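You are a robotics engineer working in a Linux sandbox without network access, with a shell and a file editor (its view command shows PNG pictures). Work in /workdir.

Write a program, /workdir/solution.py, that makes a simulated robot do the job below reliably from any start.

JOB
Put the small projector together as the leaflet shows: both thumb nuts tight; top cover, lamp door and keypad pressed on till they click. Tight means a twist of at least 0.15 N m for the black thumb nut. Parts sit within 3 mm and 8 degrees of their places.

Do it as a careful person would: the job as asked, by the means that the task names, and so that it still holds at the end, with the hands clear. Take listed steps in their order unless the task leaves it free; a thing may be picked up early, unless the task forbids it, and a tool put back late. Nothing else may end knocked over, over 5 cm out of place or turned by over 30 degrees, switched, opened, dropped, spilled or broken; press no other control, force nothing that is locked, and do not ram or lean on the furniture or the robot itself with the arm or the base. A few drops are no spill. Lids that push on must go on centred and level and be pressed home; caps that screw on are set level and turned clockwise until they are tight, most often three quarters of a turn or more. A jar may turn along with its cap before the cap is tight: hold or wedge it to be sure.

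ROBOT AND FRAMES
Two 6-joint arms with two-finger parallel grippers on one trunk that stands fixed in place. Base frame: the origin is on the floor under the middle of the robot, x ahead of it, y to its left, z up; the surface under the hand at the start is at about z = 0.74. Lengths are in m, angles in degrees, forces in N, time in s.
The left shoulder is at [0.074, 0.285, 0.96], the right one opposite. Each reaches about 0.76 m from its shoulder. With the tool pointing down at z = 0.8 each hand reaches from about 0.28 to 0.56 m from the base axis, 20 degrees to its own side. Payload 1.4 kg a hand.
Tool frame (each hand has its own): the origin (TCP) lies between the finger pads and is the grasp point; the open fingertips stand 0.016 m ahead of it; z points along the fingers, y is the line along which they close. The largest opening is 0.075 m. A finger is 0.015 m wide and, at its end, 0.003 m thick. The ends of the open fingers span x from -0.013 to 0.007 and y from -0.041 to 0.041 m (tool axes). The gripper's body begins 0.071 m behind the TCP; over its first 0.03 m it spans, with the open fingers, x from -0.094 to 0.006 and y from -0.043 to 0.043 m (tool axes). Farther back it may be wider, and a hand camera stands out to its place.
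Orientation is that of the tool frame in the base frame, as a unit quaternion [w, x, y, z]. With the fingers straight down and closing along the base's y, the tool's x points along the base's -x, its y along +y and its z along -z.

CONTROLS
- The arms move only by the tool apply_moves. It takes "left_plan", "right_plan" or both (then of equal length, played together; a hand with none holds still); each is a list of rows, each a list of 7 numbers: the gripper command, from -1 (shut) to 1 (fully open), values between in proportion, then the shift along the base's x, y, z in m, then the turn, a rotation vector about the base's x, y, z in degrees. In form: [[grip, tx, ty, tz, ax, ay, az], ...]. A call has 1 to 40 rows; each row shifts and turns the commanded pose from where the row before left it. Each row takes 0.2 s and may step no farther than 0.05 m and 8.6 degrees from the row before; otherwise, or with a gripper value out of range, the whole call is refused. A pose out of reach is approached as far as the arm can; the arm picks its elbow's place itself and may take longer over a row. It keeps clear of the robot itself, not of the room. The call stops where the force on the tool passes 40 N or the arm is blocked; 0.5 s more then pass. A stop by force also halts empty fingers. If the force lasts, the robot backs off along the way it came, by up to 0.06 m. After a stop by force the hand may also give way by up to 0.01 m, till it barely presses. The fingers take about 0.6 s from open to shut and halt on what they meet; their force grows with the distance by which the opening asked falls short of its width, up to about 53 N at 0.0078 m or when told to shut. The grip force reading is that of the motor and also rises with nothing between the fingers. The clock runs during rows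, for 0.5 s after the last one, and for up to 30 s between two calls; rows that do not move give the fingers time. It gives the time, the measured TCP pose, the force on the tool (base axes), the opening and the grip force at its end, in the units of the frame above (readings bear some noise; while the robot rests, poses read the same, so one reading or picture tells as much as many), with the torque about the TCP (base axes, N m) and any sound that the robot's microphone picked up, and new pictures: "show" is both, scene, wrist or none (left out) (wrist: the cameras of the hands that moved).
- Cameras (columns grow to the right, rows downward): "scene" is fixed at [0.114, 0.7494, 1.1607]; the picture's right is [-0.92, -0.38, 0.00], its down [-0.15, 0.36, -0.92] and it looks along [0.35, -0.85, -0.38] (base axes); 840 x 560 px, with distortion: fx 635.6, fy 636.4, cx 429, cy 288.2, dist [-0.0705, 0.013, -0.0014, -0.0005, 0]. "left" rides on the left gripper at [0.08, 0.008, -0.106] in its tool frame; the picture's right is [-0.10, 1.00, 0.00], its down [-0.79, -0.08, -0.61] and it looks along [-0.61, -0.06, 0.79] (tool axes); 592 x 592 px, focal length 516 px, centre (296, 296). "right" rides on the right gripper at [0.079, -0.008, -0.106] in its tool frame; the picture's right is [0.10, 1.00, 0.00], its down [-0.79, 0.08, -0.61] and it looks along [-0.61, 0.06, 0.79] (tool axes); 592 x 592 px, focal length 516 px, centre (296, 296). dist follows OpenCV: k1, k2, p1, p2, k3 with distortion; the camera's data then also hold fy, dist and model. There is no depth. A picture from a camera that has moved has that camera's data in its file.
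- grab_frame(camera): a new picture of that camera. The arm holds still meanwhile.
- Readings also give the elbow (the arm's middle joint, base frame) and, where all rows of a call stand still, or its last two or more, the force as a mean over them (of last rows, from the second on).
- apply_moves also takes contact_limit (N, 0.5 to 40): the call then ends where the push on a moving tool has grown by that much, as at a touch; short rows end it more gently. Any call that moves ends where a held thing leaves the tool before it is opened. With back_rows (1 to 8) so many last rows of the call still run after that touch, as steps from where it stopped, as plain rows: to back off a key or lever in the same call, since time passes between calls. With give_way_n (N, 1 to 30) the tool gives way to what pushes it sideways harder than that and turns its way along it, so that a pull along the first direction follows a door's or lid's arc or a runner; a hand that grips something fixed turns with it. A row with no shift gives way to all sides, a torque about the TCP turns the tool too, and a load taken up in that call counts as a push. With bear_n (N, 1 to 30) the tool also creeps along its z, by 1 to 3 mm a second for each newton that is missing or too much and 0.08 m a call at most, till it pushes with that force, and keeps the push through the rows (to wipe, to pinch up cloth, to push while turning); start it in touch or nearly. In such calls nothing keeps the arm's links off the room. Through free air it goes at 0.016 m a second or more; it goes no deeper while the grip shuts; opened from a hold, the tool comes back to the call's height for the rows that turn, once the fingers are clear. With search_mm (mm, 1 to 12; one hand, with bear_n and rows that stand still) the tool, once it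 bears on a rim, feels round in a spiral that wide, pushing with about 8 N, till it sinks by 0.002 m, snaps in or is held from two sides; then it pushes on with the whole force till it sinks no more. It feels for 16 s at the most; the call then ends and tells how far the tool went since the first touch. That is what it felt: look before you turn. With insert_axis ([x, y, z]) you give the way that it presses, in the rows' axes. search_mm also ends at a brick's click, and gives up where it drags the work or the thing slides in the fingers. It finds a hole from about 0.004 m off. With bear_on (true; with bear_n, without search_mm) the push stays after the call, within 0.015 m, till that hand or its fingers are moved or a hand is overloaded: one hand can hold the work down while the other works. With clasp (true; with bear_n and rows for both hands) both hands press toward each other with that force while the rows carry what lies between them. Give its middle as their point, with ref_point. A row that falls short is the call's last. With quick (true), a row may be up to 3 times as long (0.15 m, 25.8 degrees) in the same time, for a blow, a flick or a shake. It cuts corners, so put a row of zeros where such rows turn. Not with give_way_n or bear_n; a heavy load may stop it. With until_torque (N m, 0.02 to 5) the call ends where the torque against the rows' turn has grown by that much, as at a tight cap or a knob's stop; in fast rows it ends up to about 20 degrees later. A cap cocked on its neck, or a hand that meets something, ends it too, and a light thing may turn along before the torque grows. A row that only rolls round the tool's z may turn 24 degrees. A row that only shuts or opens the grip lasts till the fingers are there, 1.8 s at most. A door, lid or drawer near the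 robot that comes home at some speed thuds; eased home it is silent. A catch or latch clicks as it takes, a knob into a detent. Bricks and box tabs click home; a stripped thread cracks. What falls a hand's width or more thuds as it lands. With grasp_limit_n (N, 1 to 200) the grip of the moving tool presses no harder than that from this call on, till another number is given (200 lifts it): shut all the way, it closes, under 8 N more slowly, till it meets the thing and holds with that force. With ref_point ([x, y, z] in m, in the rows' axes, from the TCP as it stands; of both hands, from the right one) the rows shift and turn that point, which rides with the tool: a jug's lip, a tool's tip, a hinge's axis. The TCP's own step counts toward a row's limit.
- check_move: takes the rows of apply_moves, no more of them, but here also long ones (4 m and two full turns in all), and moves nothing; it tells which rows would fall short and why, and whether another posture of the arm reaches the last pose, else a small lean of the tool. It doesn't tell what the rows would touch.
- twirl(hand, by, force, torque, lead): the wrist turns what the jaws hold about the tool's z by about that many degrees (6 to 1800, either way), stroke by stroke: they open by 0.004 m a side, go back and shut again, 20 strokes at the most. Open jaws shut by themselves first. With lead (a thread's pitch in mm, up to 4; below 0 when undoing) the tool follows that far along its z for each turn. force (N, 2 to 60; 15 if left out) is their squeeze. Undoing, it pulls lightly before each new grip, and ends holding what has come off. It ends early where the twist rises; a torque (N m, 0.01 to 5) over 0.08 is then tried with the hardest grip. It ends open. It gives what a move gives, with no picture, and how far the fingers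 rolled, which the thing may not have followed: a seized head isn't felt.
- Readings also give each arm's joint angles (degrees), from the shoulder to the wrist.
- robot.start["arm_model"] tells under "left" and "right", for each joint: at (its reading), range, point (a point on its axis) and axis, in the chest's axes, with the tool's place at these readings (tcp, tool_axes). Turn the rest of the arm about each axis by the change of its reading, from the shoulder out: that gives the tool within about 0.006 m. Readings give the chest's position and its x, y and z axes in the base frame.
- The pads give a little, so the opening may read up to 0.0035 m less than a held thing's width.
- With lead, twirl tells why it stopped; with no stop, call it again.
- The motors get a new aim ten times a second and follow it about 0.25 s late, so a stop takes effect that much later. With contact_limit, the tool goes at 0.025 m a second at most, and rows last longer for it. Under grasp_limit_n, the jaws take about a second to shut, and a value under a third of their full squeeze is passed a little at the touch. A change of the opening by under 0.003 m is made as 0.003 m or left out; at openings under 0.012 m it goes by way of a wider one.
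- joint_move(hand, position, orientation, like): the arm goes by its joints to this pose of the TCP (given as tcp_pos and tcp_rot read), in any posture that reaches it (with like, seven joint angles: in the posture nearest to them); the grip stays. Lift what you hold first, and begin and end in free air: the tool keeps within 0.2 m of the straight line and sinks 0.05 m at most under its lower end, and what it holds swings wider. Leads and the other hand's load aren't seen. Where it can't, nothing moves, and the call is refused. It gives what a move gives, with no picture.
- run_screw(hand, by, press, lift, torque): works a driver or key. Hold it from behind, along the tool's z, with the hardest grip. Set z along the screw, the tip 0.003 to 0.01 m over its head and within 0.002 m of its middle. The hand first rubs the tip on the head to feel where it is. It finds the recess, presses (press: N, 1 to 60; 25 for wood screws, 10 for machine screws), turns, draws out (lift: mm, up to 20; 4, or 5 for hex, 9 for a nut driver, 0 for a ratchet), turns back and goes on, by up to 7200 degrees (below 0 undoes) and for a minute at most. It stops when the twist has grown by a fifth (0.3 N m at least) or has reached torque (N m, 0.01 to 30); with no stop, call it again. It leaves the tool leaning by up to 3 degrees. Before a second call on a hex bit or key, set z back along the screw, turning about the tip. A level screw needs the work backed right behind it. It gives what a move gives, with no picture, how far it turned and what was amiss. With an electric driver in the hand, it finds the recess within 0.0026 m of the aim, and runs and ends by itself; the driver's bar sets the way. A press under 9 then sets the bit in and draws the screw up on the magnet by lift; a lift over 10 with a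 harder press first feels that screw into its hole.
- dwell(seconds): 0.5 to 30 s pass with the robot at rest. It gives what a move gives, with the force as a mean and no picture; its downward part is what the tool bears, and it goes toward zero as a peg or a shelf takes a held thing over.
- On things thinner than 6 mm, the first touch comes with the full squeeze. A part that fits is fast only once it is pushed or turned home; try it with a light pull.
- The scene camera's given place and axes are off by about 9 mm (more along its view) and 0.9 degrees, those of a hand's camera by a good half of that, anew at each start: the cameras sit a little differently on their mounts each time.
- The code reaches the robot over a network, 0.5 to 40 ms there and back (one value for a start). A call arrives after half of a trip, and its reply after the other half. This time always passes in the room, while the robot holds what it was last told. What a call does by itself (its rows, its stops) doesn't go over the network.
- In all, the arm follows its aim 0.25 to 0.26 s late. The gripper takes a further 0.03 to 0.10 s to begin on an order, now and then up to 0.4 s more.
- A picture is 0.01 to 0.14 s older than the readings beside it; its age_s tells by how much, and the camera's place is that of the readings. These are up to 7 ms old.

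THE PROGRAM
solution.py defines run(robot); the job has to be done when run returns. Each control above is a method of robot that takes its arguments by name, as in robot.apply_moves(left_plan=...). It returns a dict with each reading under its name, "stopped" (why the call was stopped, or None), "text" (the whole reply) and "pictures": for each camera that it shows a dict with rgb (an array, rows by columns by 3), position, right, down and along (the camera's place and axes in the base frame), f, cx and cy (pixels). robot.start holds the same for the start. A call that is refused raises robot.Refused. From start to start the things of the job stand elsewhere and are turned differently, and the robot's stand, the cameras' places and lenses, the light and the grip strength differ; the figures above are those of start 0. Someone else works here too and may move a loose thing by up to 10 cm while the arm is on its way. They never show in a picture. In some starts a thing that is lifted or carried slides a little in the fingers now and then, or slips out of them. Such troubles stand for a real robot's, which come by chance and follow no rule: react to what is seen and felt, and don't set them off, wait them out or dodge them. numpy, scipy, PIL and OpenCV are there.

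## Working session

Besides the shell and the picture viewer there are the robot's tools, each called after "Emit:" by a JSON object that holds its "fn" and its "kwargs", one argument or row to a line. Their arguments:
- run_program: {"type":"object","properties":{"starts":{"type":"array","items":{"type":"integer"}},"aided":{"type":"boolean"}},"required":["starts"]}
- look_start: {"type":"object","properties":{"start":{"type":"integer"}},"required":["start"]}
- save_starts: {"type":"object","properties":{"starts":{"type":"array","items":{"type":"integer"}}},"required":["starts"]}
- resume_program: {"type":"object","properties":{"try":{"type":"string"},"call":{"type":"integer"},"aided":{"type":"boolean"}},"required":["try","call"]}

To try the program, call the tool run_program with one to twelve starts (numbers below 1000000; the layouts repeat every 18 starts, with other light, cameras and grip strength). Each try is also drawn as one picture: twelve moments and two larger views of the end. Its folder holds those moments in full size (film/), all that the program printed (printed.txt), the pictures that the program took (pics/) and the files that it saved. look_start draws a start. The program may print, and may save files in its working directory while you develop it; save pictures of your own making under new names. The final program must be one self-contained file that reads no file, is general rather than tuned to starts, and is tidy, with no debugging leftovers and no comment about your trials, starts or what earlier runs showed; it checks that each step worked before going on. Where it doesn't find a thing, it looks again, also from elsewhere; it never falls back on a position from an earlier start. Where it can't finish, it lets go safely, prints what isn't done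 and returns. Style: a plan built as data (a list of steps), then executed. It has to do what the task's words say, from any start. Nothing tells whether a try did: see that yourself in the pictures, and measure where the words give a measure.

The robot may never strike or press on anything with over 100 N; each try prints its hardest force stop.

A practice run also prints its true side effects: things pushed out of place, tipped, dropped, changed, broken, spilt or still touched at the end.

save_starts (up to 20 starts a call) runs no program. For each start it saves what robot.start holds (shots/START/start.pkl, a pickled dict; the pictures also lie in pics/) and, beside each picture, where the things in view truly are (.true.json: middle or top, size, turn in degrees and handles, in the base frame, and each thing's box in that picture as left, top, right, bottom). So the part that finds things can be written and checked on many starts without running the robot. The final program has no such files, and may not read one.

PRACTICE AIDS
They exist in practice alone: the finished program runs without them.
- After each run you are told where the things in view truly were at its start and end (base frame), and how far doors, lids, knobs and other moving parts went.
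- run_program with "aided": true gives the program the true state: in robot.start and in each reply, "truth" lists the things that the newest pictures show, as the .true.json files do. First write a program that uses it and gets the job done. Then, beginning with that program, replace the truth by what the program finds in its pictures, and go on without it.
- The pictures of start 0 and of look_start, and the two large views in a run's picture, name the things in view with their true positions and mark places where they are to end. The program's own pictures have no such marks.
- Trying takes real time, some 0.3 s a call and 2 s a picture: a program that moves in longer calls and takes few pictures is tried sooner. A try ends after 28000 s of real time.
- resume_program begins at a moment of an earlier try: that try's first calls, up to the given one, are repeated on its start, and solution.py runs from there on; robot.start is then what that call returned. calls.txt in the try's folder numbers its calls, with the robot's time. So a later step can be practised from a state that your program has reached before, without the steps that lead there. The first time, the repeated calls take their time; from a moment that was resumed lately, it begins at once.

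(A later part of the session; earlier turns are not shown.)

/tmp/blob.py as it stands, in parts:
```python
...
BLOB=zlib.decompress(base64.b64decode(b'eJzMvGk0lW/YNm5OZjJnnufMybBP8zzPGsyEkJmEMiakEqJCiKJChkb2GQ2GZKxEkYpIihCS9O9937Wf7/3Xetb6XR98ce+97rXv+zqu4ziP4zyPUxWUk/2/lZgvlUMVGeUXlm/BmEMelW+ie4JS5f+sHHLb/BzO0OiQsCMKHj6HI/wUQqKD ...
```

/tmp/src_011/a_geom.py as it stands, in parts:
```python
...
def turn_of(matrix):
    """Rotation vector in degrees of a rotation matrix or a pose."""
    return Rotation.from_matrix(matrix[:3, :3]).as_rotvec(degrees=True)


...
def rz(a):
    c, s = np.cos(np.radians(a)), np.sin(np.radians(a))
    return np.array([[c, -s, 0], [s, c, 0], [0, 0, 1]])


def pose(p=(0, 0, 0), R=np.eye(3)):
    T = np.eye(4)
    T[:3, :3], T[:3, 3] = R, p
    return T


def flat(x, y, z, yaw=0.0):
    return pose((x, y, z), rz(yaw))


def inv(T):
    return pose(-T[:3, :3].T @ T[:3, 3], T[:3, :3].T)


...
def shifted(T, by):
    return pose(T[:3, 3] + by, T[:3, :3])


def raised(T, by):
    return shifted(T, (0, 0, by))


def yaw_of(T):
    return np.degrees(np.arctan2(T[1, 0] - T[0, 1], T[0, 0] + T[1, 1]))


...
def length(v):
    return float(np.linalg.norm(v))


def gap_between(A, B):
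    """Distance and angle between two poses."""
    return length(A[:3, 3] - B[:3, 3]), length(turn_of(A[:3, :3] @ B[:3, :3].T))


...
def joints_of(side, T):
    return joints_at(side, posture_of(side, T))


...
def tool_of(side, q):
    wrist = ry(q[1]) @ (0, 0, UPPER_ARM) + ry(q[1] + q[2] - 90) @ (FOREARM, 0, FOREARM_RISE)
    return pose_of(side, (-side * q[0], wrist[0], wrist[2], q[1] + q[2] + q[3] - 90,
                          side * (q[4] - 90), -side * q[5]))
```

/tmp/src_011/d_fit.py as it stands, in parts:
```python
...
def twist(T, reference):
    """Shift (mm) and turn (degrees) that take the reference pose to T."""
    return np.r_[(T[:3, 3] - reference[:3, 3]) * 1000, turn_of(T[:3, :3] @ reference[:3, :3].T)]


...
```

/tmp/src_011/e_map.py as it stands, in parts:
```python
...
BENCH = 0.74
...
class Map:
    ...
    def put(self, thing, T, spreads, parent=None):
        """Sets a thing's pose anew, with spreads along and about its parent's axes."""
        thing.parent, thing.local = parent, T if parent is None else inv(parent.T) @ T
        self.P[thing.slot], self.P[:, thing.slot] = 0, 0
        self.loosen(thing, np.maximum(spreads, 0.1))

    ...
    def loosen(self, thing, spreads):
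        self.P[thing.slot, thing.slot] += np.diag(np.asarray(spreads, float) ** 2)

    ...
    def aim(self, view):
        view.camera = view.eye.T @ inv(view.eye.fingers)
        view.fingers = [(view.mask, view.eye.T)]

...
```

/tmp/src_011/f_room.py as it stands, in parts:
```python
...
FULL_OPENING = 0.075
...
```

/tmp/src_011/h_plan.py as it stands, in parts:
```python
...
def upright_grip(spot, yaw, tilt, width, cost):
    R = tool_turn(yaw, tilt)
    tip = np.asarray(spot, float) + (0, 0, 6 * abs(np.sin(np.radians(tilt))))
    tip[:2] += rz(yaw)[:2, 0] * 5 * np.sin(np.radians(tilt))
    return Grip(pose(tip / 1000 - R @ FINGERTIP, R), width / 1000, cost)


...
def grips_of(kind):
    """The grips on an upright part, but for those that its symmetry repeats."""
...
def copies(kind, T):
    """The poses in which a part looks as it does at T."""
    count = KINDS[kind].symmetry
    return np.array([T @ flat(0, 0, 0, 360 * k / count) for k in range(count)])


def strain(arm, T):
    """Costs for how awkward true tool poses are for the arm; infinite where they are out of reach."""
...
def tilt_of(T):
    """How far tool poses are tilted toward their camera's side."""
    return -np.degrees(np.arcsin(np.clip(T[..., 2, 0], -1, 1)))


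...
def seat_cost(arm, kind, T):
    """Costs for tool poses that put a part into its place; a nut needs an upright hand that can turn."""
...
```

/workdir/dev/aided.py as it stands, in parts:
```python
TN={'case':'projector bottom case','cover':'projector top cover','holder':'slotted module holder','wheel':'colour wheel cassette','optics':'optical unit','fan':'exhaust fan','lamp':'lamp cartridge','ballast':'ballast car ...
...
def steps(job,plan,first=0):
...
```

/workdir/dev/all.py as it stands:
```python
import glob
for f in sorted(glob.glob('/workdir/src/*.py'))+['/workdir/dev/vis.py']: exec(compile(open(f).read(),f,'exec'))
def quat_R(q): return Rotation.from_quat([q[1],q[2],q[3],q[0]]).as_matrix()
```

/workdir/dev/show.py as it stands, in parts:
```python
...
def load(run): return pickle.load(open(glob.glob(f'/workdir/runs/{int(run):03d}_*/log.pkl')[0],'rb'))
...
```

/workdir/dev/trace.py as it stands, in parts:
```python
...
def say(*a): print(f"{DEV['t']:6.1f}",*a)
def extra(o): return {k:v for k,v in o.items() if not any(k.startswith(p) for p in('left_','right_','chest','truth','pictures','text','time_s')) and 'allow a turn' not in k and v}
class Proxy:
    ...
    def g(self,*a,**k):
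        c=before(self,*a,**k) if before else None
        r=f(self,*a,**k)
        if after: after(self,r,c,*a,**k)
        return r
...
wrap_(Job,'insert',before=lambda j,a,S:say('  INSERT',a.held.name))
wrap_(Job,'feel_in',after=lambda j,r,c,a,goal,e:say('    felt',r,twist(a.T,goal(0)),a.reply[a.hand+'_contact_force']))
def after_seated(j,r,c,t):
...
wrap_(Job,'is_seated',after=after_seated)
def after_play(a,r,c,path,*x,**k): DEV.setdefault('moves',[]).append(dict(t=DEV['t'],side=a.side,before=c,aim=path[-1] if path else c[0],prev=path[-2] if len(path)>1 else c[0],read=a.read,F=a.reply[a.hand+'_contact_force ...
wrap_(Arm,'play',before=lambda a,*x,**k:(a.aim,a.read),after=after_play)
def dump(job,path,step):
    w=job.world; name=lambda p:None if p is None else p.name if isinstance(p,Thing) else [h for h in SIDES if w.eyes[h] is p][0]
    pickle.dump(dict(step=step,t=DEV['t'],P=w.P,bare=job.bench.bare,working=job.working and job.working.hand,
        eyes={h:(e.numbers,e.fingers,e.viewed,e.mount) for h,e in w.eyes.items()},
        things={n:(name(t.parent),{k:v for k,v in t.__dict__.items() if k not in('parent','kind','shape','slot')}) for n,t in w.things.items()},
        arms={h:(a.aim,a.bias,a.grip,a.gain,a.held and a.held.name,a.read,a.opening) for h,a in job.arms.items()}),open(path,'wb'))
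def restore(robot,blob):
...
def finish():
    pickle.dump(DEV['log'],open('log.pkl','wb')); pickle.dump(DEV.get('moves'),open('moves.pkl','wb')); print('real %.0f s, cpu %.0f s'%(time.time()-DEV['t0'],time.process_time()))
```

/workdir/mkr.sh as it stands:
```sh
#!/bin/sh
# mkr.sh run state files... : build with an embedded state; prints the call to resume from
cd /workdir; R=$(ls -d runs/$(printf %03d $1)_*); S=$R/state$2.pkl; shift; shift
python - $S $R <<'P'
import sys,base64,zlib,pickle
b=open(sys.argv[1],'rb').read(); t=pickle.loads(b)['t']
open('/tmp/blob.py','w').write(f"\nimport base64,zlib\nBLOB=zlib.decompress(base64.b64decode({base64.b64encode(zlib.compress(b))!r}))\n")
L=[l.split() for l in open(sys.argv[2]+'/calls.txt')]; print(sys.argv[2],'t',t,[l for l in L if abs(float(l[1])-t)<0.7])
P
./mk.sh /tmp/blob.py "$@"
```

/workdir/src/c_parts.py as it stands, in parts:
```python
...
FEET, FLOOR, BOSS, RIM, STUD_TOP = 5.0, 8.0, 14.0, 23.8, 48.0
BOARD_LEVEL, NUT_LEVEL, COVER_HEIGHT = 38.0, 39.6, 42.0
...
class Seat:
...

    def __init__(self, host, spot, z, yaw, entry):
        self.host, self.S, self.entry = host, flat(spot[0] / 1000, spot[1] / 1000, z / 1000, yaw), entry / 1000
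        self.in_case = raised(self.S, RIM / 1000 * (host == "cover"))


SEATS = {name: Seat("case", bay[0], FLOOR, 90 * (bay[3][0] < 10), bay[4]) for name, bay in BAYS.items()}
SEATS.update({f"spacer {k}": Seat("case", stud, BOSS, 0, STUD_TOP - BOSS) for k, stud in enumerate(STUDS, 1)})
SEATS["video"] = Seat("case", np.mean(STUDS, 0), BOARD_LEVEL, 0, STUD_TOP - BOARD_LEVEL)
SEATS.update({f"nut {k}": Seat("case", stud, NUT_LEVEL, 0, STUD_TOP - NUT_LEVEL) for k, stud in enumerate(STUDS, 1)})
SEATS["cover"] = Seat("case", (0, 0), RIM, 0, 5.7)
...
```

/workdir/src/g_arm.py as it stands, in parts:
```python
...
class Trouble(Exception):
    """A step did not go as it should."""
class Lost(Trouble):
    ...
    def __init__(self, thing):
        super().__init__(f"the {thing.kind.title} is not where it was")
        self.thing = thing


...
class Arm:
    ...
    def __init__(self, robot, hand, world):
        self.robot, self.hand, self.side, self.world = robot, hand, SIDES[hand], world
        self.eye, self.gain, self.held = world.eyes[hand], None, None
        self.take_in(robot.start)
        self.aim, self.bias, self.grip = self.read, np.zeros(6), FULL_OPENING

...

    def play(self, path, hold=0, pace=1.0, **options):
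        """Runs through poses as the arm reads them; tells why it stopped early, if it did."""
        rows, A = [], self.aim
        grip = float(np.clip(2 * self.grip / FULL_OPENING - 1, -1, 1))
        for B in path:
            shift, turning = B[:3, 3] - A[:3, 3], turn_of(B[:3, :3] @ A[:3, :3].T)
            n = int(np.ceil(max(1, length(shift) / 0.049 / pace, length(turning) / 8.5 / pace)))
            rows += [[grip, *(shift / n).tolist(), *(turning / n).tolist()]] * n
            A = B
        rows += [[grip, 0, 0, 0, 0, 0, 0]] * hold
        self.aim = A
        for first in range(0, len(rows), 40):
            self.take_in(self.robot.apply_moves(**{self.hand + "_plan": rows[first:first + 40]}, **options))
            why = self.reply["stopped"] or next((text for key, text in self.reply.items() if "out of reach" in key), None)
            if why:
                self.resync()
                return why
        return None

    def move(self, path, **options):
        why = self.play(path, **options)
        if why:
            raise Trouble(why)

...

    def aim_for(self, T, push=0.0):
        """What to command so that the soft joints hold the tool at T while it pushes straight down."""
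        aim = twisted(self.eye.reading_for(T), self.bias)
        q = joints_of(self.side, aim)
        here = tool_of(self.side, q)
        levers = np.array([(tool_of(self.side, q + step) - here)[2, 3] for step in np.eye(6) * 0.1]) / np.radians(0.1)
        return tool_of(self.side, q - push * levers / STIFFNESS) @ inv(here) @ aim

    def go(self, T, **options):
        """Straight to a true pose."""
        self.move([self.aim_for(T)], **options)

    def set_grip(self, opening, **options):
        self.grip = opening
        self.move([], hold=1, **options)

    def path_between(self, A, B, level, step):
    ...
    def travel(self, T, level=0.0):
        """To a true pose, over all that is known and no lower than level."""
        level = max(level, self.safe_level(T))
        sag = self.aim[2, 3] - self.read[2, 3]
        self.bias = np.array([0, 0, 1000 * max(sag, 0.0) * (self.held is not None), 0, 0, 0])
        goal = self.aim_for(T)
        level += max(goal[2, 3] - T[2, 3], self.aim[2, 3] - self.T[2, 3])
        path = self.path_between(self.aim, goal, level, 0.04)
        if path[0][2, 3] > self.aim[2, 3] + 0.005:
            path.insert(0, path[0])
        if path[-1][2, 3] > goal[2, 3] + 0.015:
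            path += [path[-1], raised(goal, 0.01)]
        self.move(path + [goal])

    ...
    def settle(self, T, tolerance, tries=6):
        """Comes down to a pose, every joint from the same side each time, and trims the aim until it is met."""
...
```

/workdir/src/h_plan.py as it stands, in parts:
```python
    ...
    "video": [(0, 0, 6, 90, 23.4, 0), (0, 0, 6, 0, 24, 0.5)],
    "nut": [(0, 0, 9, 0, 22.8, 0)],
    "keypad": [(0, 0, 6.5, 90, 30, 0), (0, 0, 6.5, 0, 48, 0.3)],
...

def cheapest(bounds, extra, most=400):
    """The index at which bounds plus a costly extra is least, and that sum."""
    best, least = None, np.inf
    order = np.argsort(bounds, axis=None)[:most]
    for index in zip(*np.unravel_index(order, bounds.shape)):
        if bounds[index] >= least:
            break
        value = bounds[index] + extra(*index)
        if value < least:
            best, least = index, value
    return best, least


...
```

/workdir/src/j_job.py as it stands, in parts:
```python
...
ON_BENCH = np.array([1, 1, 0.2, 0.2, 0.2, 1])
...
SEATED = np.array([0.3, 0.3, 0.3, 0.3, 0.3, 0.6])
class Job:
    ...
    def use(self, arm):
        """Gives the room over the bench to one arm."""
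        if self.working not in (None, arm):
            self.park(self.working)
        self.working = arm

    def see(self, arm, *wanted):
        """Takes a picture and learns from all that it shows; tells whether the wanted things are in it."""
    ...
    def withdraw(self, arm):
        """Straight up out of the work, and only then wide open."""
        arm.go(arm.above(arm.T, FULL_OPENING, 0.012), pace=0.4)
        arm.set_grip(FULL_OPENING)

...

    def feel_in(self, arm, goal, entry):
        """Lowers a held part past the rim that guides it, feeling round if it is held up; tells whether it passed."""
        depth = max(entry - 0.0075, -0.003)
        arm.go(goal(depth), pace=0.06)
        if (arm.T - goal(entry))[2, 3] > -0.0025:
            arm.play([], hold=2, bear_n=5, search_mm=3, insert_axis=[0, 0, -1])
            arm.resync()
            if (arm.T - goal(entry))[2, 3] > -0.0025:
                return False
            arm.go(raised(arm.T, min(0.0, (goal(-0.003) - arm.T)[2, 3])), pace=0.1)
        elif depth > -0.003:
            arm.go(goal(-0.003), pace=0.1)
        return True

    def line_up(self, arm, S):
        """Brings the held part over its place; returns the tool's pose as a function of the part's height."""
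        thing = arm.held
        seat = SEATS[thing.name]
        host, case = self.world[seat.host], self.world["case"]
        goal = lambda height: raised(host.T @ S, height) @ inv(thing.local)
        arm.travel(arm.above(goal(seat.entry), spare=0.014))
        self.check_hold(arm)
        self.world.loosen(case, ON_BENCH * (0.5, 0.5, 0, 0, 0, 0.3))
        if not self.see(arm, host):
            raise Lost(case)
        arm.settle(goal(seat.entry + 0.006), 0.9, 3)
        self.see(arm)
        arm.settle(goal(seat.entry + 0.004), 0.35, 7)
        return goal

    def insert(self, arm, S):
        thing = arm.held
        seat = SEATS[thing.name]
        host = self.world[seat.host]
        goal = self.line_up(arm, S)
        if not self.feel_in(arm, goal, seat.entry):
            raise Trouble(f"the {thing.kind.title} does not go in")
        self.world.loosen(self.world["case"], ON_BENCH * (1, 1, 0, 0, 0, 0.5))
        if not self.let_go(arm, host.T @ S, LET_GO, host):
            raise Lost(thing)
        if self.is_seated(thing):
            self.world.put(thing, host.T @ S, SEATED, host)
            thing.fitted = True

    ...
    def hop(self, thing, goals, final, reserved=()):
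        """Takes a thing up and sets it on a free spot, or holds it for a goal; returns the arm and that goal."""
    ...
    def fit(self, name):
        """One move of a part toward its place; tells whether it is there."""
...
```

```bash
cd /workdir
cat > dev/lag.py <<'E'
exec(open('/workdir/dev/all.py').read())
import glob
M=pickle.load(open(glob.glob(f'/workdir/runs/{int(sys.argv[1]):03d}_*/moves.pkl')[0],'rb'))
np.set_printoptions(precision=2,suppress=True,linewidth=200)
A=[];B=[]
for m in M[:int(sys.argv[2])]:
    s=m['side']; qa=joints_of(s,m['aim']); q=joints_of(s,m['read']); qp=joints_of(s,m['prev'])
    T=tool_of(s,q); J=np.array([twist(tool_of(s,q+e),T) for e in np.eye(6)*.01])/.01; J[:,:3]*=np.degrees(1)/1000
    tau=J@np.r_[m['F'],m['M']]
    if not m['why']: print('%.0f'%m['t'],q.round(0),'lag',qa-q,''.join('+' if x>.02 else '-' if x<-.02 else '0' for x in qa-qp),'tau',tau); A.append(qa-q);B.append(tau)
A=np.array(A);B=np.array(B)
for j in range(6):
    p=np.polyfit(A[:,j],B[:,j],1); print(j,'K %.1f Nm/rad, zero at %.2f deg, resid %.3f'%(-p[0]*57.3,-p[1]/p[0],np.std(np.polyval(p,A[:,j])-B[:,j])))
E
python dev/lag.py 14 75 | cut -c1-170 | sed -n '1,42p;76,90p'
```

```text
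739 [ 57.  49.  84.  43.  90. -54.] lag [ 0.38 -1.1  -0.29  2.29  0.16  0.38] 0++-00 tau [-0.04  0.26  1.23  1.01  0.01  0.16]
741 [ 58.  49.  84.  44.  89. -54.] lag [ 0.29 -1.41 -0.74  2.6   0.26  0.29] -++--- tau [-0.15  0.82  2.43  1.79 -0.02  0.26]
742 [ 58.  47.  83.  46.  90. -53.] lag [ 0.34 -1.11 -0.94  2.48  0.18  0.35] -++--- tau [ 0.29 -0.44 -0.29 -0.04 -0.06  0.05]
743 [ 58.  49.  84.  44.  90. -53.] lag [ 0.31 -1.14 -0.76  2.44  0.05  0.32] +++-0+ tau [ 0.15 -0.74 -0.34  0.07  0.03  0.02]
744 [ 58.  49.  84.  44.  90. -53.] lag [ 0.38 -1.   -0.85  2.27  0.06  0.39] 0++-00 tau [-0.02  0.05  0.87  0.8   0.    0.14]
745 [ 58.  49.  85.  43.  90. -54.] lag [ 0.38 -0.92 -1.23  2.59  0.41  0.54] 000000 tau [ 0.25 -0.3  -0.61 -0.39 -0.1  -0.01]
746 [ 58.  48.  84.  45.  90. -54.] lag [ 0.38 -1.79 -1.26  2.92  0.17  0.29] ---+-- tau [ 0.35  0.38 -0.05 -0.25 -0.16  0.01]
749 [  32.   31.   98.   48.   90. -107.] lag [ 0.54 -1.86 -1.32  2.92  0.26  0.53] 0++-00 tau [ 0.29 -0.19 -1.17 -0.9  -0.12 -0.19]
752 [  32.   32.   99.   46.   90. -107.] lag [ 0.51 -1.38 -0.94  2.61  0.28  0.3 ] -++--- tau [-0.24  0.72  2.35  1.63  0.13  0.25]
753 [  33.   33.   99.   46.   90. -106.] lag [ 0.29 -1.57 -0.7   2.4   0.35  0.35] -++--- tau [ 0.07  0.59  2.13  1.51 -0.08  0.31]
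755 [  33.   33.   99.   45.   91. -106.] lag [ 0.24 -1.76 -0.63  2.66  0.05  0.32] -++--- tau [ 0.21  0.08 -0.04 -0.07 -0.05 -0.01]
757 [  33.   33.   99.   46.   90. -107.] lag [ 0.15 -1.57 -0.57  2.25  0.19  0.42] -++--- tau [-0.17  0.09  0.25  0.2   0.06  0.05]
758 [  32.   33.   99.   45.   90. -107.] lag [ 0.22 -1.38 -0.52  2.37  0.41  0.41] -++--- tau [ 0.48 -0.22  0.04  0.17 -0.19  0.04]
760 [  32.   33.  100.   45.   90. -107.] lag [ 0.32 -1.58 -0.52  2.16  0.08  0.34] -++--- tau [ 0.15 -0.6  -0.71 -0.26 -0.04 -0.06]
761 [  33.   33.  100.   45.   90. -107.] lag [ 0.27 -1.6  -0.73  2.37  0.2   0.49] -++--- tau [-0.    0.18 -0.02 -0.09 -0.04  0.02]
763 [  33.   33.   99.   45.   90. -106.] lag [ 0.22 -1.49 -0.46  2.37  0.14  0.22] -++--- tau [ 0.01 -0.08  0.02  0.06  0.01  0.06]
764 [  33.   33.   99.   45.   90. -107.] lag [ 0.14 -1.51 -0.33  2.15  0.18  0.22] -++--- tau [ 0.2  -0.35 -0.24 -0.03 -0.02  0.01]
766 [  32.   33.   99.   46.   90. -107.] lag [ 0.32 -1.75  0.13  1.78  0.31  0.46] -++--- tau [ 0.01 -0.31 -0.29 -0.12  0.03  0.04]
767 [  33.   34.  100.   44.   90. -107.] lag [ 0.12 -1.31  0.42  1.15  0.29  0.43] +++-++ tau [-0.08 -1.29 -1.7  -0.77  0.17 -0.17]
768 [  32.   34.  100.   44.   90. -107.] lag [ 0.4  -1.72  0.29  1.46  0.41  0.6 ] 0--+00 tau [ 0.13 -0.07  0.12  0.13 -0.08  0.02]
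775 [ 22.  33. 101.  42.  93. 108.] lag [ 0.07 -2.18  0.28  1.71 -0.23  0.34] +-+-++ tau [ 0.19 -0.78 -1.14 -0.69 -0.01  0.04]
776 [ 22.  33. 101.  42.  93. 108.] lag [-0.16 -0.6  -0.1   0.32 -0.53 -0.07] -+---- tau [ 0.2  -1.49  0.63  1.07 -0.18 -0.2 ]
777 [ 22.  34. 102.  41.  92. 108.] lag [-0.05 -0.8  -0.19  1.66 -0.29  0.21] 000000 tau [ 0.26 -0.75  0.05  0.42 -0.15 -0.1 ]
780 [  32.   36.  100.   42.   90. -107.] lag [ 0.58 -2.33  0.    2.19  0.47  0.29] --+-+- tau [ 0.35 -0.04 -0.19 -0.16 -0.12  0.07]
781 [  32.   35.  100.   42.   90. -107.] lag [ 0.28 -1.59 -0.3   2.21  0.24  0.11] -++--- tau [ 0.08 -0.06 -0.21 -0.15 -0.03  0.  ]
783 [  33.   34.  100.   44.   90. -107.] lag [ 0.24 -1.73 -0.06  1.84  0.31  0.26] -++--- tau [-0.01 -0.2  -0.24 -0.1   0.05 -0.01]
785 [  33.   34.  100.   44.   90. -107.] lag [ 0.17 -1.63 -0.52  2.26  0.21  0.09] 000000 tau [-0.03  0.38  0.55  0.3   0.01  0.03]
786 [  32.   34.  100.   44.   90. -107.] lag [ 0.12  1.08  0.6   0.97 -0.83  0.25] -++--- tau [ 0.27 -3.32 -0.86  0.82  0.25  0.14]
792 [ 22.  34. 101.  43.  92. 107.] lag [0.26 0.39 1.58 0.2  1.15 0.8 ] +-+-0+ tau [ 0.01 -4.61 -3.53 -0.74 -0.26  0.02]
793 [ 22.  34. 101.  42.  92. 107.] lag [-0.02 -0.79  0.28 -0.04  0.16  0.31] ------ tau [-0.4  -1.81 -2.3  -0.95 -0.05  0.25]
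794 [ 22.  34. 101.  41.  92. 107.] lag [-0.01 -1.38  0.26  0.92  0.2  -0.07] 000000 tau [-0.11 -0.31 -0.15  0.06 -0.05 -0.01]
798 [  32.   36.  100.   42.   90. -107.] lag [ 0.56 -2.12  0.01  1.9   0.56  0.28] --+-+- tau [ 0.37 -0.65 -2.29 -1.61 -0.05 -0.21]
799 [  32.   35.  101.   41.   90. -107.] lag [ 0.12 -1.43 -0.36  2.29  0.37  0.06] -++--- tau [ 0.09 -0.37 -0.46 -0.19  0.02 -0.04]
800 [  32.   34.  100.   44.   90. -107.] lag [ 0.13 -1.78 -0.37  2.2   0.3   0.04] -++--- tau [-0.12  0.8   1.32  0.71 -0.02  0.14]
803 [  32.   34.  100.   44.   90. -107.] lag [ 0.24 -1.73 -0.61  2.57  0.44  0.15] 000000 tau [ 0.3  -0.65 -0.67 -0.27 -0.06  0.02]
804 [  32.   34.  100.   43.   90. -107.] lag [ 0.03  1.49  1.29  1.37 -1.45  0.08] -++--0 tau [ 0.02 -4.51 -1.97  0.45  0.38  0.06]
810 [ 22.  34. 101.  42.  92. 107.] lag [0.16 0.96 1.84 1.22 2.01 0.88] +-+--+ tau [ 0.07 -5.04 -3.41 -0.47 -0.34  0.  ]
811 [ 22.  34. 101.  42.  92. 107.] lag [ 0.14 -1.05  0.12  0.33  0.53  0.15] ------ tau [-0.05 -2.44 -2.1  -0.54 -0.23  0.16]
812 [ 22.  35. 101.  41.  92. 107.] lag [ 0.11 -1.76 -0.09  1.67  0.47  0.12] 000000 tau [ 0.24 -0.66 -0.38 -0.   -0.21 -0.06]
815 [  32.   36.  100.   42.   90. -107.] lag [ 0.48 -2.3   0.    2.23  0.38  0.09] --+-+- tau [ 0.29 -0.85 -2.12 -1.35 -0.08 -0.16]
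818 [  32.   35.  101.   41.   90. -107.] lag [ 0.17 -1.72 -0.47  2.49  0.34  0.26] -++--- tau [ 0.62  0.14  1.68  1.29 -0.28  0.14]
819 [  33.   34.  100.   44.   90. -107.] lag [ 0.13 -1.76 -0.3   2.18  0.16  0.21] -++--- tau [ 0.05 -0.27  0.04  0.16 -0.02  0.05]
0 K -4.7 Nm/rad, zero at -1.19 deg, resid 0.236
1 K 83.6 Nm/rad, zero at -1.88 deg, resid 0.713
2 K 63.1 Nm/rad, zero at -0.46 deg, resid 1.114
3 K 0.7 Nm/rad, zero at 3.71 deg, resid 0.717
4 K 10.2 Nm/rad, zero at 0.04 deg, resid 0.103
5 K -2.6 Nm/rad, zero at 0.13 deg, resid 0.123
```

```bash
cd /workdir
python - <<'E'
import pickle,numpy as np
np.set_printoptions(precision=3,suppress=True)
d=pickle.load(open('runs/011_start10/state13.pkl','rb'))
for n,(p,v) in d['things'].items(): print(n,p,None if v['local'] is None else v['local'][:3,3],v['fitted'])
E
grep -o '"name": "keypad"[^}]*' -r shots/10 runs/011_start10/pics/*.true.json 2>/dev/null | head -3; ls shots/10 shots/10/pics; grep -n "sound\|click" -r runs/011_start10/printed.txt | head
```

```text
case None [ 0.441 -0.078  0.74 ] False
cover None [0.542 0.188 0.74 ] False
holder None None False
wheel case [-0.008 -0.028  0.007] True
optics case [ 0.035 -0.029  0.008] True
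fan case [-0.089 -0.03   0.008] True
lamp case [-0.046 -0.034  0.008] True
ballast case [-0.06   0.063  0.008] True
blower case [-0.066  0.028  0.008] True
mains case [0.02  0.036 0.009] True
filter case [ 0.088 -0.028  0.008] True
speaker case [0.09  0.036 0.008] True
video case [0.021 0.036 0.037] True
keypad None None False
door None None False
spacer 1 case [-0.031  0.036  0.014] True
spacer 2 case [0.072 0.036 0.013] True
nut 1 None [0.323 0.032 0.74 ] False
nut 2 None [0.347 0.307 0.74 ] False
shots/10:
pics
start.pkl

shots/10/pics:
000_left.json
000_left.png
000_left.true.json
000_right.json
000_right.png
000_right.true.json
000_scene.json
000_scene.png
000_scene.true.json
```

View /workdir/shots/10/pics/000_scene.png

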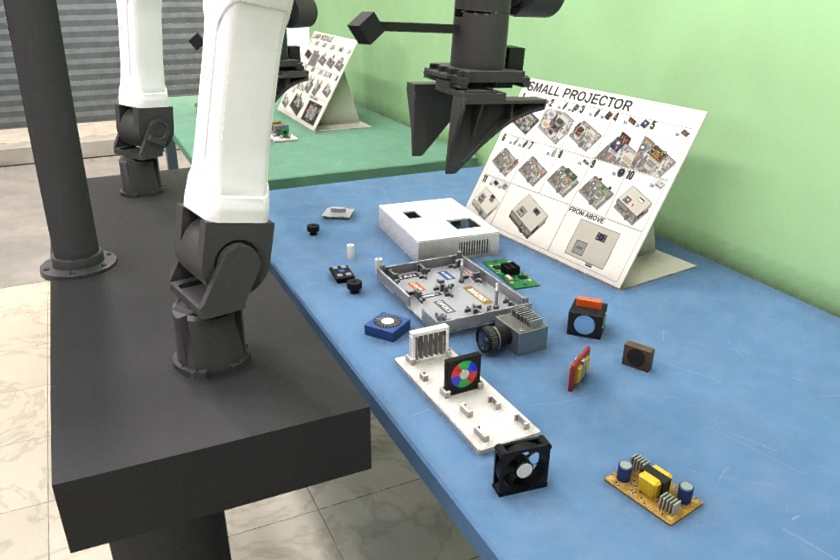

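```bash
cd /workdir && python - <<'E'
p='src/g_arm.py'; s=open(p).read()
old=s[s.index('    def play(self'):s.index('        for first in range(0, len(rows), 40):')]
new='''    def play(self, path, pace=1.0, **options):
        """Runs through poses as the arm reads them, and openings of the jaws; tells why it stopped early, if it did."""
        rows = []
        for item in path:
            if np.ndim(item) == 0:
                self.grip, item = item, self.aim
            shift, turning = item[:3, 3] - self.aim[:3, 3], turn_of(item[:3, :3] @ self.aim[:3, :3].T)
            n = int(np.ceil(max(1, length(shift) / 0.049 / pace, length(turning) / 8.5 / pace)))
            grip = float(np.clip(2 * self.grip / FULL_OPENING - 1, -1, 1))
            rows += [[grip, *(shift / n).tolist(), *(turning / n).tolist()]] * n
            self.aim = item
        if pace > 1:
            options["quick"] = True
'''
s=s.replace(old,new)
s=s.replace('''        self.grip = opening
        self.move([], hold=1, **options)
''','''        self.move([opening], **options)
''')
s=s.replace('''        sag = self.aim[2, 3] - self.read[2, 3]
        self.bias = np.array([0, 0, 1000 * max(sag, 0.0) * (self.held is not None), 0, 0, 0])
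''','''        self.retrim()
''')
s=s.replace('''    def aim_for(self''','''    def retrim(self):
        """In free air: renews the trim of the aim wherever it is off by more than friction explains."""
        lag = twist(self.aim, self.read)
        self.bias = np.where(np.abs(lag - self.bias) > (5, 5, 5, 1.5, 1.5, 1.5), lag, self.bias)

    def aim_for(self''')
open(p,'w').write(s)

p='src/j_job.py'; s=open(p).read()
old=s[s.index('    def feel_in('):s.index('    def line_up(')]
new='''    def feel_in(self, arm, goal, entry, depth):
        """Lowers a held part from the rim that guides it to a depth, jiggling if it is held up; tells whether it passed."""
        first = max(depth, entry - 0.005)
        passed = lambda: (arm.T - goal(entry))[2, 3] < -0.6 * (entry - first)
        arm.move([arm.aim_for(goal(entry)), arm.aim_for(goal(first), 3)], pace=0.08)
        for radius in (0.002, 0.0035):
            if not passed():
                ring = [shifted(goal(entry), rz(angle)[:, 0] * radius) for angle in range(0, 450, 45)]
                arm.move([arm.aim_for(T, 3) for T in ring + [goal(first)]], pace=0.03)
        if passed() and first > depth:
            arm.move([arm.aim_for(goal(depth), 3)], pace=0.1)
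        return passed()

'''
s=s.replace(old,new)
s=s.replace('''        if not self.feel_in(arm, goal, seat.entry):
            raise Trouble(f"the {thing.kind.title} does not go in")
''','''        if not self.feel_in(arm, goal, seat.entry, seat.depth):
            raise Trouble(f"the {thing.kind.title} does not go in")
        arm.go(goal(max(seat.depth, (arm.T - goal(0))[2, 3])))
''')
open(p,'w').write(s)
p='src/c_parts.py'; s=open(p).read()
s=s.replace('''    def __init__(self, host, spot, z, yaw, entry):
        self.host, self.S, self.entry = host, flat(spot[0] / 1000, spot[1] / 1000, z / 1000, yaw), entry / 1000
''','''    def __init__(self, host, spot, z, yaw, entry, depth=0.0):
        self.host, self.S = host, flat(spot[0] / 1000, spot[1] / 1000, z / 1000, yaw)
        self.entry, self.depth = entry / 1000, depth / 1000
''')
s=s.replace('0, STUD_TOP - BOSS) for','0, STUD_TOP - BOSS, 12) for').replace('0, STUD_TOP - NUT_LEVEL) for','0, STUD_TOP - NUT_LEVEL, 5.6) for')
open(p,'w').write(s)
p='src/h_plan.py'; s=open(p).read()
s=s.replace('"nut": [(0, 0, 9, 0, 22.8, 0)]','"nut": [(0, 0, 10, 0, 22.4, 0)]')
s=s.replace('''def cheapest(''','''def swing_of(arm, T):
    """The angles between which the hand can roll about its own axis from a pose."""
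    angles = np.arange(-240, 241, 5)
    blocked = strain(arm, T @ np.array([flat(0, 0, 0, angle) for angle in angles])) > 3.5
    return angles[blocked & (angles <= 0)].max(initial=-240) + 15, angles[blocked & (angles >= 0)].min(initial=240) - 15


def cheapest(''')
open(p,'w').write(s)
p='dev/trace.py'; s=open(p).read()
s=s.replace("aim=path[-1] if path else c[0],prev=path[-2] if len(path)>1 else c[0]","aim=a.aim,prev=([c[0]]*2+[x for x in path if np.ndim(x)])[-2]")
s=s.replace("lambda j,r,c,a,goal,e:say('    felt'","lambda j,r,c,a,goal,*e:say('    felt'")
s=s.replace("def extra(o): return {k:v for k,v in o.items() if not","def extra(o): return {k:v for k,v in o.items() if not k.startswith('stopped in') and not")
open(p,'w').write(s)
E
cat > dev/e12.py <<'E'
def nuts_truth(job):
    tr=job.robot.grab_frame(camera='scene')['truth']; c=[t for t in tr if t['name']==TN['case']][0]
    say('   T case',c['centre'][:2],c['yaw'],[(t['name'][-5:],t['centre'],t['yaw'],t['tilt'],t['foot_top_z']) for t in tr if t['name'] in(TN['nut'],TN['cover'],TN['door'],TN['keypad']) and t['centre'][2]>.77])
def show(arm,tag,T):
    h=arm.hand; say(tag,twist(arm.T,T),arm.reply[h+'_contact_force'],arm.reply[h+'_wrist_torque'],'%.1f'%(arm.opening*1000),arm.reply[h+'_grasp_force'])
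def screw(job,name,probe):
    w=job.world; t=w[name]; seat=SEATS[name]; case=w['case']; goal=None
    while goal is None: arm,goal=job.hop(t,lambda:copies('nut',case.T@seat.S),lambda a,P:seat_cost(a,'nut',P))
    S=min(copies('nut',seat.S),key=lambda S:gap_between(case.T@S,goal)[1]); h=arm.hand
    G=inv(t.local); lo,hi=swing_of(arm,case.T@S@G); say('swing',lo,hi); S=S@flat(0,0,0,-lo); span=hi-lo
    goal=job.line_up(arm,S); job.feel_in(arm,goal,seat.entry,seat.depth)
    G=inv(t.local); z=seat.depth; total=0
    at=lambda a,z:raised(case.T@S@flat(0,0,0,-a),z)@G
    angle=lambda:(-yaw_of(inv(case.T@S)@arm.T@inv(G))+20)%360-20
    def back(a):
        nonlocal G
        path=[arm.aim_for(at(a,z)),.040]; G=[g.G for g in grips_of('nut') if abs(tilt_of(g.G))<1][0]@np.eye(4) if False else G
        arm.move(path+[arm.aim_for(at(x,z+.003)) for x in np.linspace(a,0,int(a/22)+2)],pace=3); arm.held=None; w.put(t,raised(case.T@S,z),SEATED,case)
        w.loosen(case,ON_BENCH*(1.5,1.5,0,0,0,1.5)); job.see(arm,case); arm.settle(at(0,z),1.8,3)
    for k in range(15):
        why=arm.play([0.0]*(k>0)+[arm.aim_for(at(a,z),6) for a in np.linspace(0,span,int(span/14)+2)],until_torque=0.2,pace=2,grasp_limit_n=18)
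        a=angle(); total+=a; z=max(0,seat.depth-total/360*.0008); show(arm,'  turned %d'%total,at(a,z))
        if why: arm.bias=twist(arm.aim,arm.read)
        back(a)
        if why or total>2800: break
    nuts_truth(job)
    for f,push in probe:
        arm.move([0.0,arm.aim_for(at(0,z),push)],grasp_limit_n=f); show(arm,'  F %d push %d'%(f,push),at(0,z))
        for a in(4,8,14,24):
            arm.play([arm.aim_for(at(a,z),push)],pace=.3); show(arm,'   cmd %d'%a,at(a,z))
        nuts_truth(job); back(a)
    job.withdraw(arm); t.fitted=True
def press(job,thing,spot,top=30):
    yaws=np.arange(0,360,15); opts=[]
    for arm in job.arms.values():
        for tilt in(0,10,20,30):
            for yaw in yaws:
                G=upright_grip(spot,yaw,tilt,0,0).G; opts.append((float(strain(arm,thing.T@G))+(tilt/15)**2+.5*(arm is not job.working),arm,G))
    c,arm,G=min(opts,key=lambda o:o[0]); job.use(arm); say('  PRESS',thing.name,arm.hand,'tilt %.0f'%tilt_of(G),joints_of(arm.side,thing.T@G))
    arm.travel(raised(thing.T@G,.03)); job.see(arm,thing); arm.set_grip(0.0); arm.settle(raised(thing.T@G,.004),1,3); T=thing.T@G
    for f in range(2,top+1,4):
        why=arm.play([arm.aim_for(T,f)],pace=.3); show(arm,'   push %d'%f,T)
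        if why: break
    arm.go(T,pace=.4); show(arm,'   eased',T); job.withdraw(arm); job.see(arm); nuts_truth(job)
def run(robot):
    robot=Proxy(robot); job,_=restore(robot,BLOB); w=job.world
    try:
        for n in('spacer 1','spacer 2','video'): w[n].local[2,3]+=.001
        w['keypad'].last=flat(.32,.09,BENCH); w['door'].last=flat(.426,.39,BENCH)
        screw(job,'nut 1',((12,8),(18,0),(18,8),(30,10))); dump(job,'state21.pkl',21)
        screw(job,'nut 2',((18,8),(53,15))); dump(job,'state22.pkl',22)
        for n,spot,k in(('cover',(0,5,COVER_HEIGHT),23),('keypad',(0,0,12.7),24),('door',(0,0,18),25)):
            steps(job,[('fit',n)]) if False else None
            for i in range(3):
                if job.fit(n) or w[n].parent is not None: break
            nuts_truth(job); press(job,w[n],spot); dump(job,f'state{k}.pkl',k)
    except Exception: traceback.print_exc(file=__import__('sys').stdout)
    finally: finish()
E
./mkr.sh 11 13 dev/trace.py dev/aided.py dev/e12.py
```

```text
runs/011_start10 t 736.4 [['459', '736.4', 's', 'apply_moves'], ['460', '736.4', 's', 'grab_frame'], ['461', '736.9', 's', 'grab_frame']]
```

Emit:
{"fn": "resume_program", "kwargs": {
  "try": "runs/011_start10",
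  "call": 460,
  "aided": true
}}

```text
start 10: the program ran to its end; ended at 1233 s after 234 calls; force stops 0; side effects: mini cover is still touched; picture: runs/015_start10/film.png
truly, at the start (base frame, m): projector bottom case middle [0.445, -0.05, 0.764], turned -90.0 degrees; optical unit middle [0.444, -0.214, 0.761], turned -88.0 degrees; colour wheel cassette middle [0.331, -0.294, 0.771], turned 0.0 degrees; lamp cartridge middle [0.568, -0.22, 0.764], turned 42.0 degrees; exhaust fan middle [0.305, -0.457, 0.765], turned -8.0 degrees; lamp blower middle [0.318, -0.109, 0.748], turned -55.0 degrees; ballast card middle [0.474, -0.324, 0.758], turned 32.0 degrees; mains board middle [0.414, -0.52, 0.752], turned 99.0 degrees; small loudspeaker middle [0.563, -0.328, 0.755], turned -65.0 degrees; pleated filter middle [0.33, -0.21, 0.769], turned 0.0 degrees; video board middle [0.579, -0.006, 0.748], turned 85.0 degrees; board spacer middle [0.387, 0.088, 0.752], turned 98.0 degrees; board spacer middle [0.369, 0.167, 0.752], turned -121.0 degrees; black thumb nut middle [0.323, 0.031, 0.749], turned 172.0 degrees; black thumb nut middle [0.347, 0.307, 0.749], turned 65.0 degrees; projector top cover middle [0.542, 0.188, 0.761], turned 85.0 degrees
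truly, at the end (base frame, m): projector bottom case middle [0.436, -0.08, 0.764], turned 118.0 degrees; optical unit middle [0.461, -0.027, 0.769], turned 118.0 degrees; colour wheel cassette middle [0.465, -0.074, 0.771], turned -152.0 degrees; lamp cartridge middle [0.488, -0.105, 0.772], turned 118.0 degrees; exhaust fan middle [0.504, -0.144, 0.773], turned -152.0 degrees; lamp blower middle [0.443, -0.151, 0.756], turned 28.0 degrees; ballast card middle [0.409, -0.162, 0.766], turned 118.0 degrees; mains board middle [0.395, -0.079, 0.76], turned -62.0 degrees; small loudspeaker middle [0.362, -0.017, 0.763], turned -152.0 degrees; pleated filter middle [0.42, 0.011, 0.769], turned -152.0 degrees; video board middle [0.395, -0.079, 0.786], turned -62.0 degrees; board spacer middle [0.37, -0.033, 0.766], turned -121.0 degrees; black thumb nut middle [0.419, -0.124, 0.789], turned 154.0 degrees; projector top cover middle [0.443, -0.078, 0.842], turned 118.0 degrees; lamp door middle [0.426, 0.391, 0.749], turned 148.0 degrees; keypad middle [0.325, 0.092, 0.746], turned -96.0 degrees
 -0.124, 0.789], 154.0, 0, [0.78, 0.798])]
1194.5   F 18 push 8 [ 1.8  1.5 -5.2  0.2  0.3  0.3] [0.1, -0.2, 8.4] [0.13, -0.04, 0.03] 3.9 18.4
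1195.5    cmd 4 [ 1.8  1.6 -5.1  0.1  0.5  0.1] [1.9, -0.2, 7.2] [0.06, 0.1, 0.01] 3.9 18.4
1196.4    cmd 8 [ 1.8  1.6 -5.   0.1  0.7  0.4] [2.8, -3.1, 7.5] [0.08, -0.01, 0.06] 3.9 18.6
1197.5    cmd 14 [ 0.8  1.5 -5.3  0.3  0.9  0.7] [-1.9, 1.9, 7.4] [0.04, -0.04, 0.05] 4.2 19.5
1198.9    cmd 24 [ 0.2  0.6 -5.2  0.6  1.5  0.4] [-2.0, 1.6, 6.2] [0.0, -0.03, 0.0] 3.9 18.5
1198.9    T case [0.436, -0.08] 118.0 [('b nut', [0.419, -0.124, 0.789], 154.0, 0, [0.78, 0.798])]
1200.7     see#40 case 0.70/425 d2.5,0.1 | nut 2 0.07/132 d0.2,0.0 REJ
1202.8     settled [ 0.2  0.4  1.1  0.2 -0.2  0. ] 2s
1204.2   F 53 push 15 [-0.2  1.6 -4.   0.2  0.7 -0.2] [-3.7, 1.4, 16.0] [0.06, 0.03, 0.08] 0.0 43.1
1205.1    cmd 4 [-0.5  1.6 -3.9  0.2  1.2  0.3] [-4.3, 3.2, 14.7] [0.09, -0.08, 0.07] 0.0 43.9
1206.0    cmd 8 [-1.6 -0.3 -3.9  0.1  1.3 -0. ] [3.7, -2.4, 16.1] [0.03, 0.08, 0.0] 0.0 43.6
1207.2    cmd 14 [-2.3  0.1 -3.9  0.4  1.6  0.2] [-4.3, 3.6, 14.2] [-0.07, 0.03, 0.05] 0.0 44.0
1208.5    cmd 24 [-1.1  1.5 -3.5  0.4  1.9  0.6] [-1.3, 1.4, 15.1] [0.07, 0.01, 0.04] 0.0 43.7
1208.5    T case [0.436, -0.08] 118.0 [('b nut', [0.419, -0.124, 0.789], 154.0, 0, [0.78, 0.798])]
1210.3     see#41 case 0.72/387 d0.9,0.0 | nut 2 0.08/132 d0.1,0.0 REJ
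1212.4     settled [-0.5 -0.6  1.5 -0.  -0.2 -0.2] 2s
1214.1   PICK cover left at [542.2 188.3] tilt 10 w 27
1221.5     see#42 cover 0.88/324 d1.2,0.2
1225.0     settled [-0.8  0.1 -0.9 -0.3 -0.2 -0.3] 4s
1225.9     descended [-1.2 -0.2 -0.4 -0.   0.  -0.3]
1227.5     closed 26.6 45.5
1228.4     see#43 cover 0.82/278 d1.0,0.5
1228.4   INSERT cover
1232.6     see#44 cover 0.88/262 d0.1,0.2 | case 0.31/50 d1.7,0.1 REJ | case~ 0.20/35 d3.2,3.8 REJ
Traceback (most recent call last):
  File "solution.py", line 1838, in run
    if job.fit(n) or w[n].parent is not None: break
       ~~~~~~~^^^
  File "solution.py", line 1662, in fit
    self.insert(arm, min(copies(thing.sort, seat.S), key=lambda S: gap_between(host.T @ S, goal)[1]))
    ~~~~~~~~~~~^^^^^^^^^^^^^^^^^^^^^^^^^^^^^^^^^^^^^^^^^^^^^^^^^^^^^^^^^^^^^^^^^^^^^^^^^^^^^^^^^^^^^^
  File "solution.py", line 1688, in g
    r=f(self,*a,**k)
  File "solution.py", line 1581, in insert
    goal = self.line_up(arm, S)
  File "solution.py", line 1571, in line_up
    raise Lost(case)
<run_path>.Lost: the bottom case is not where it was
real 690 s, cpu 26 s
```

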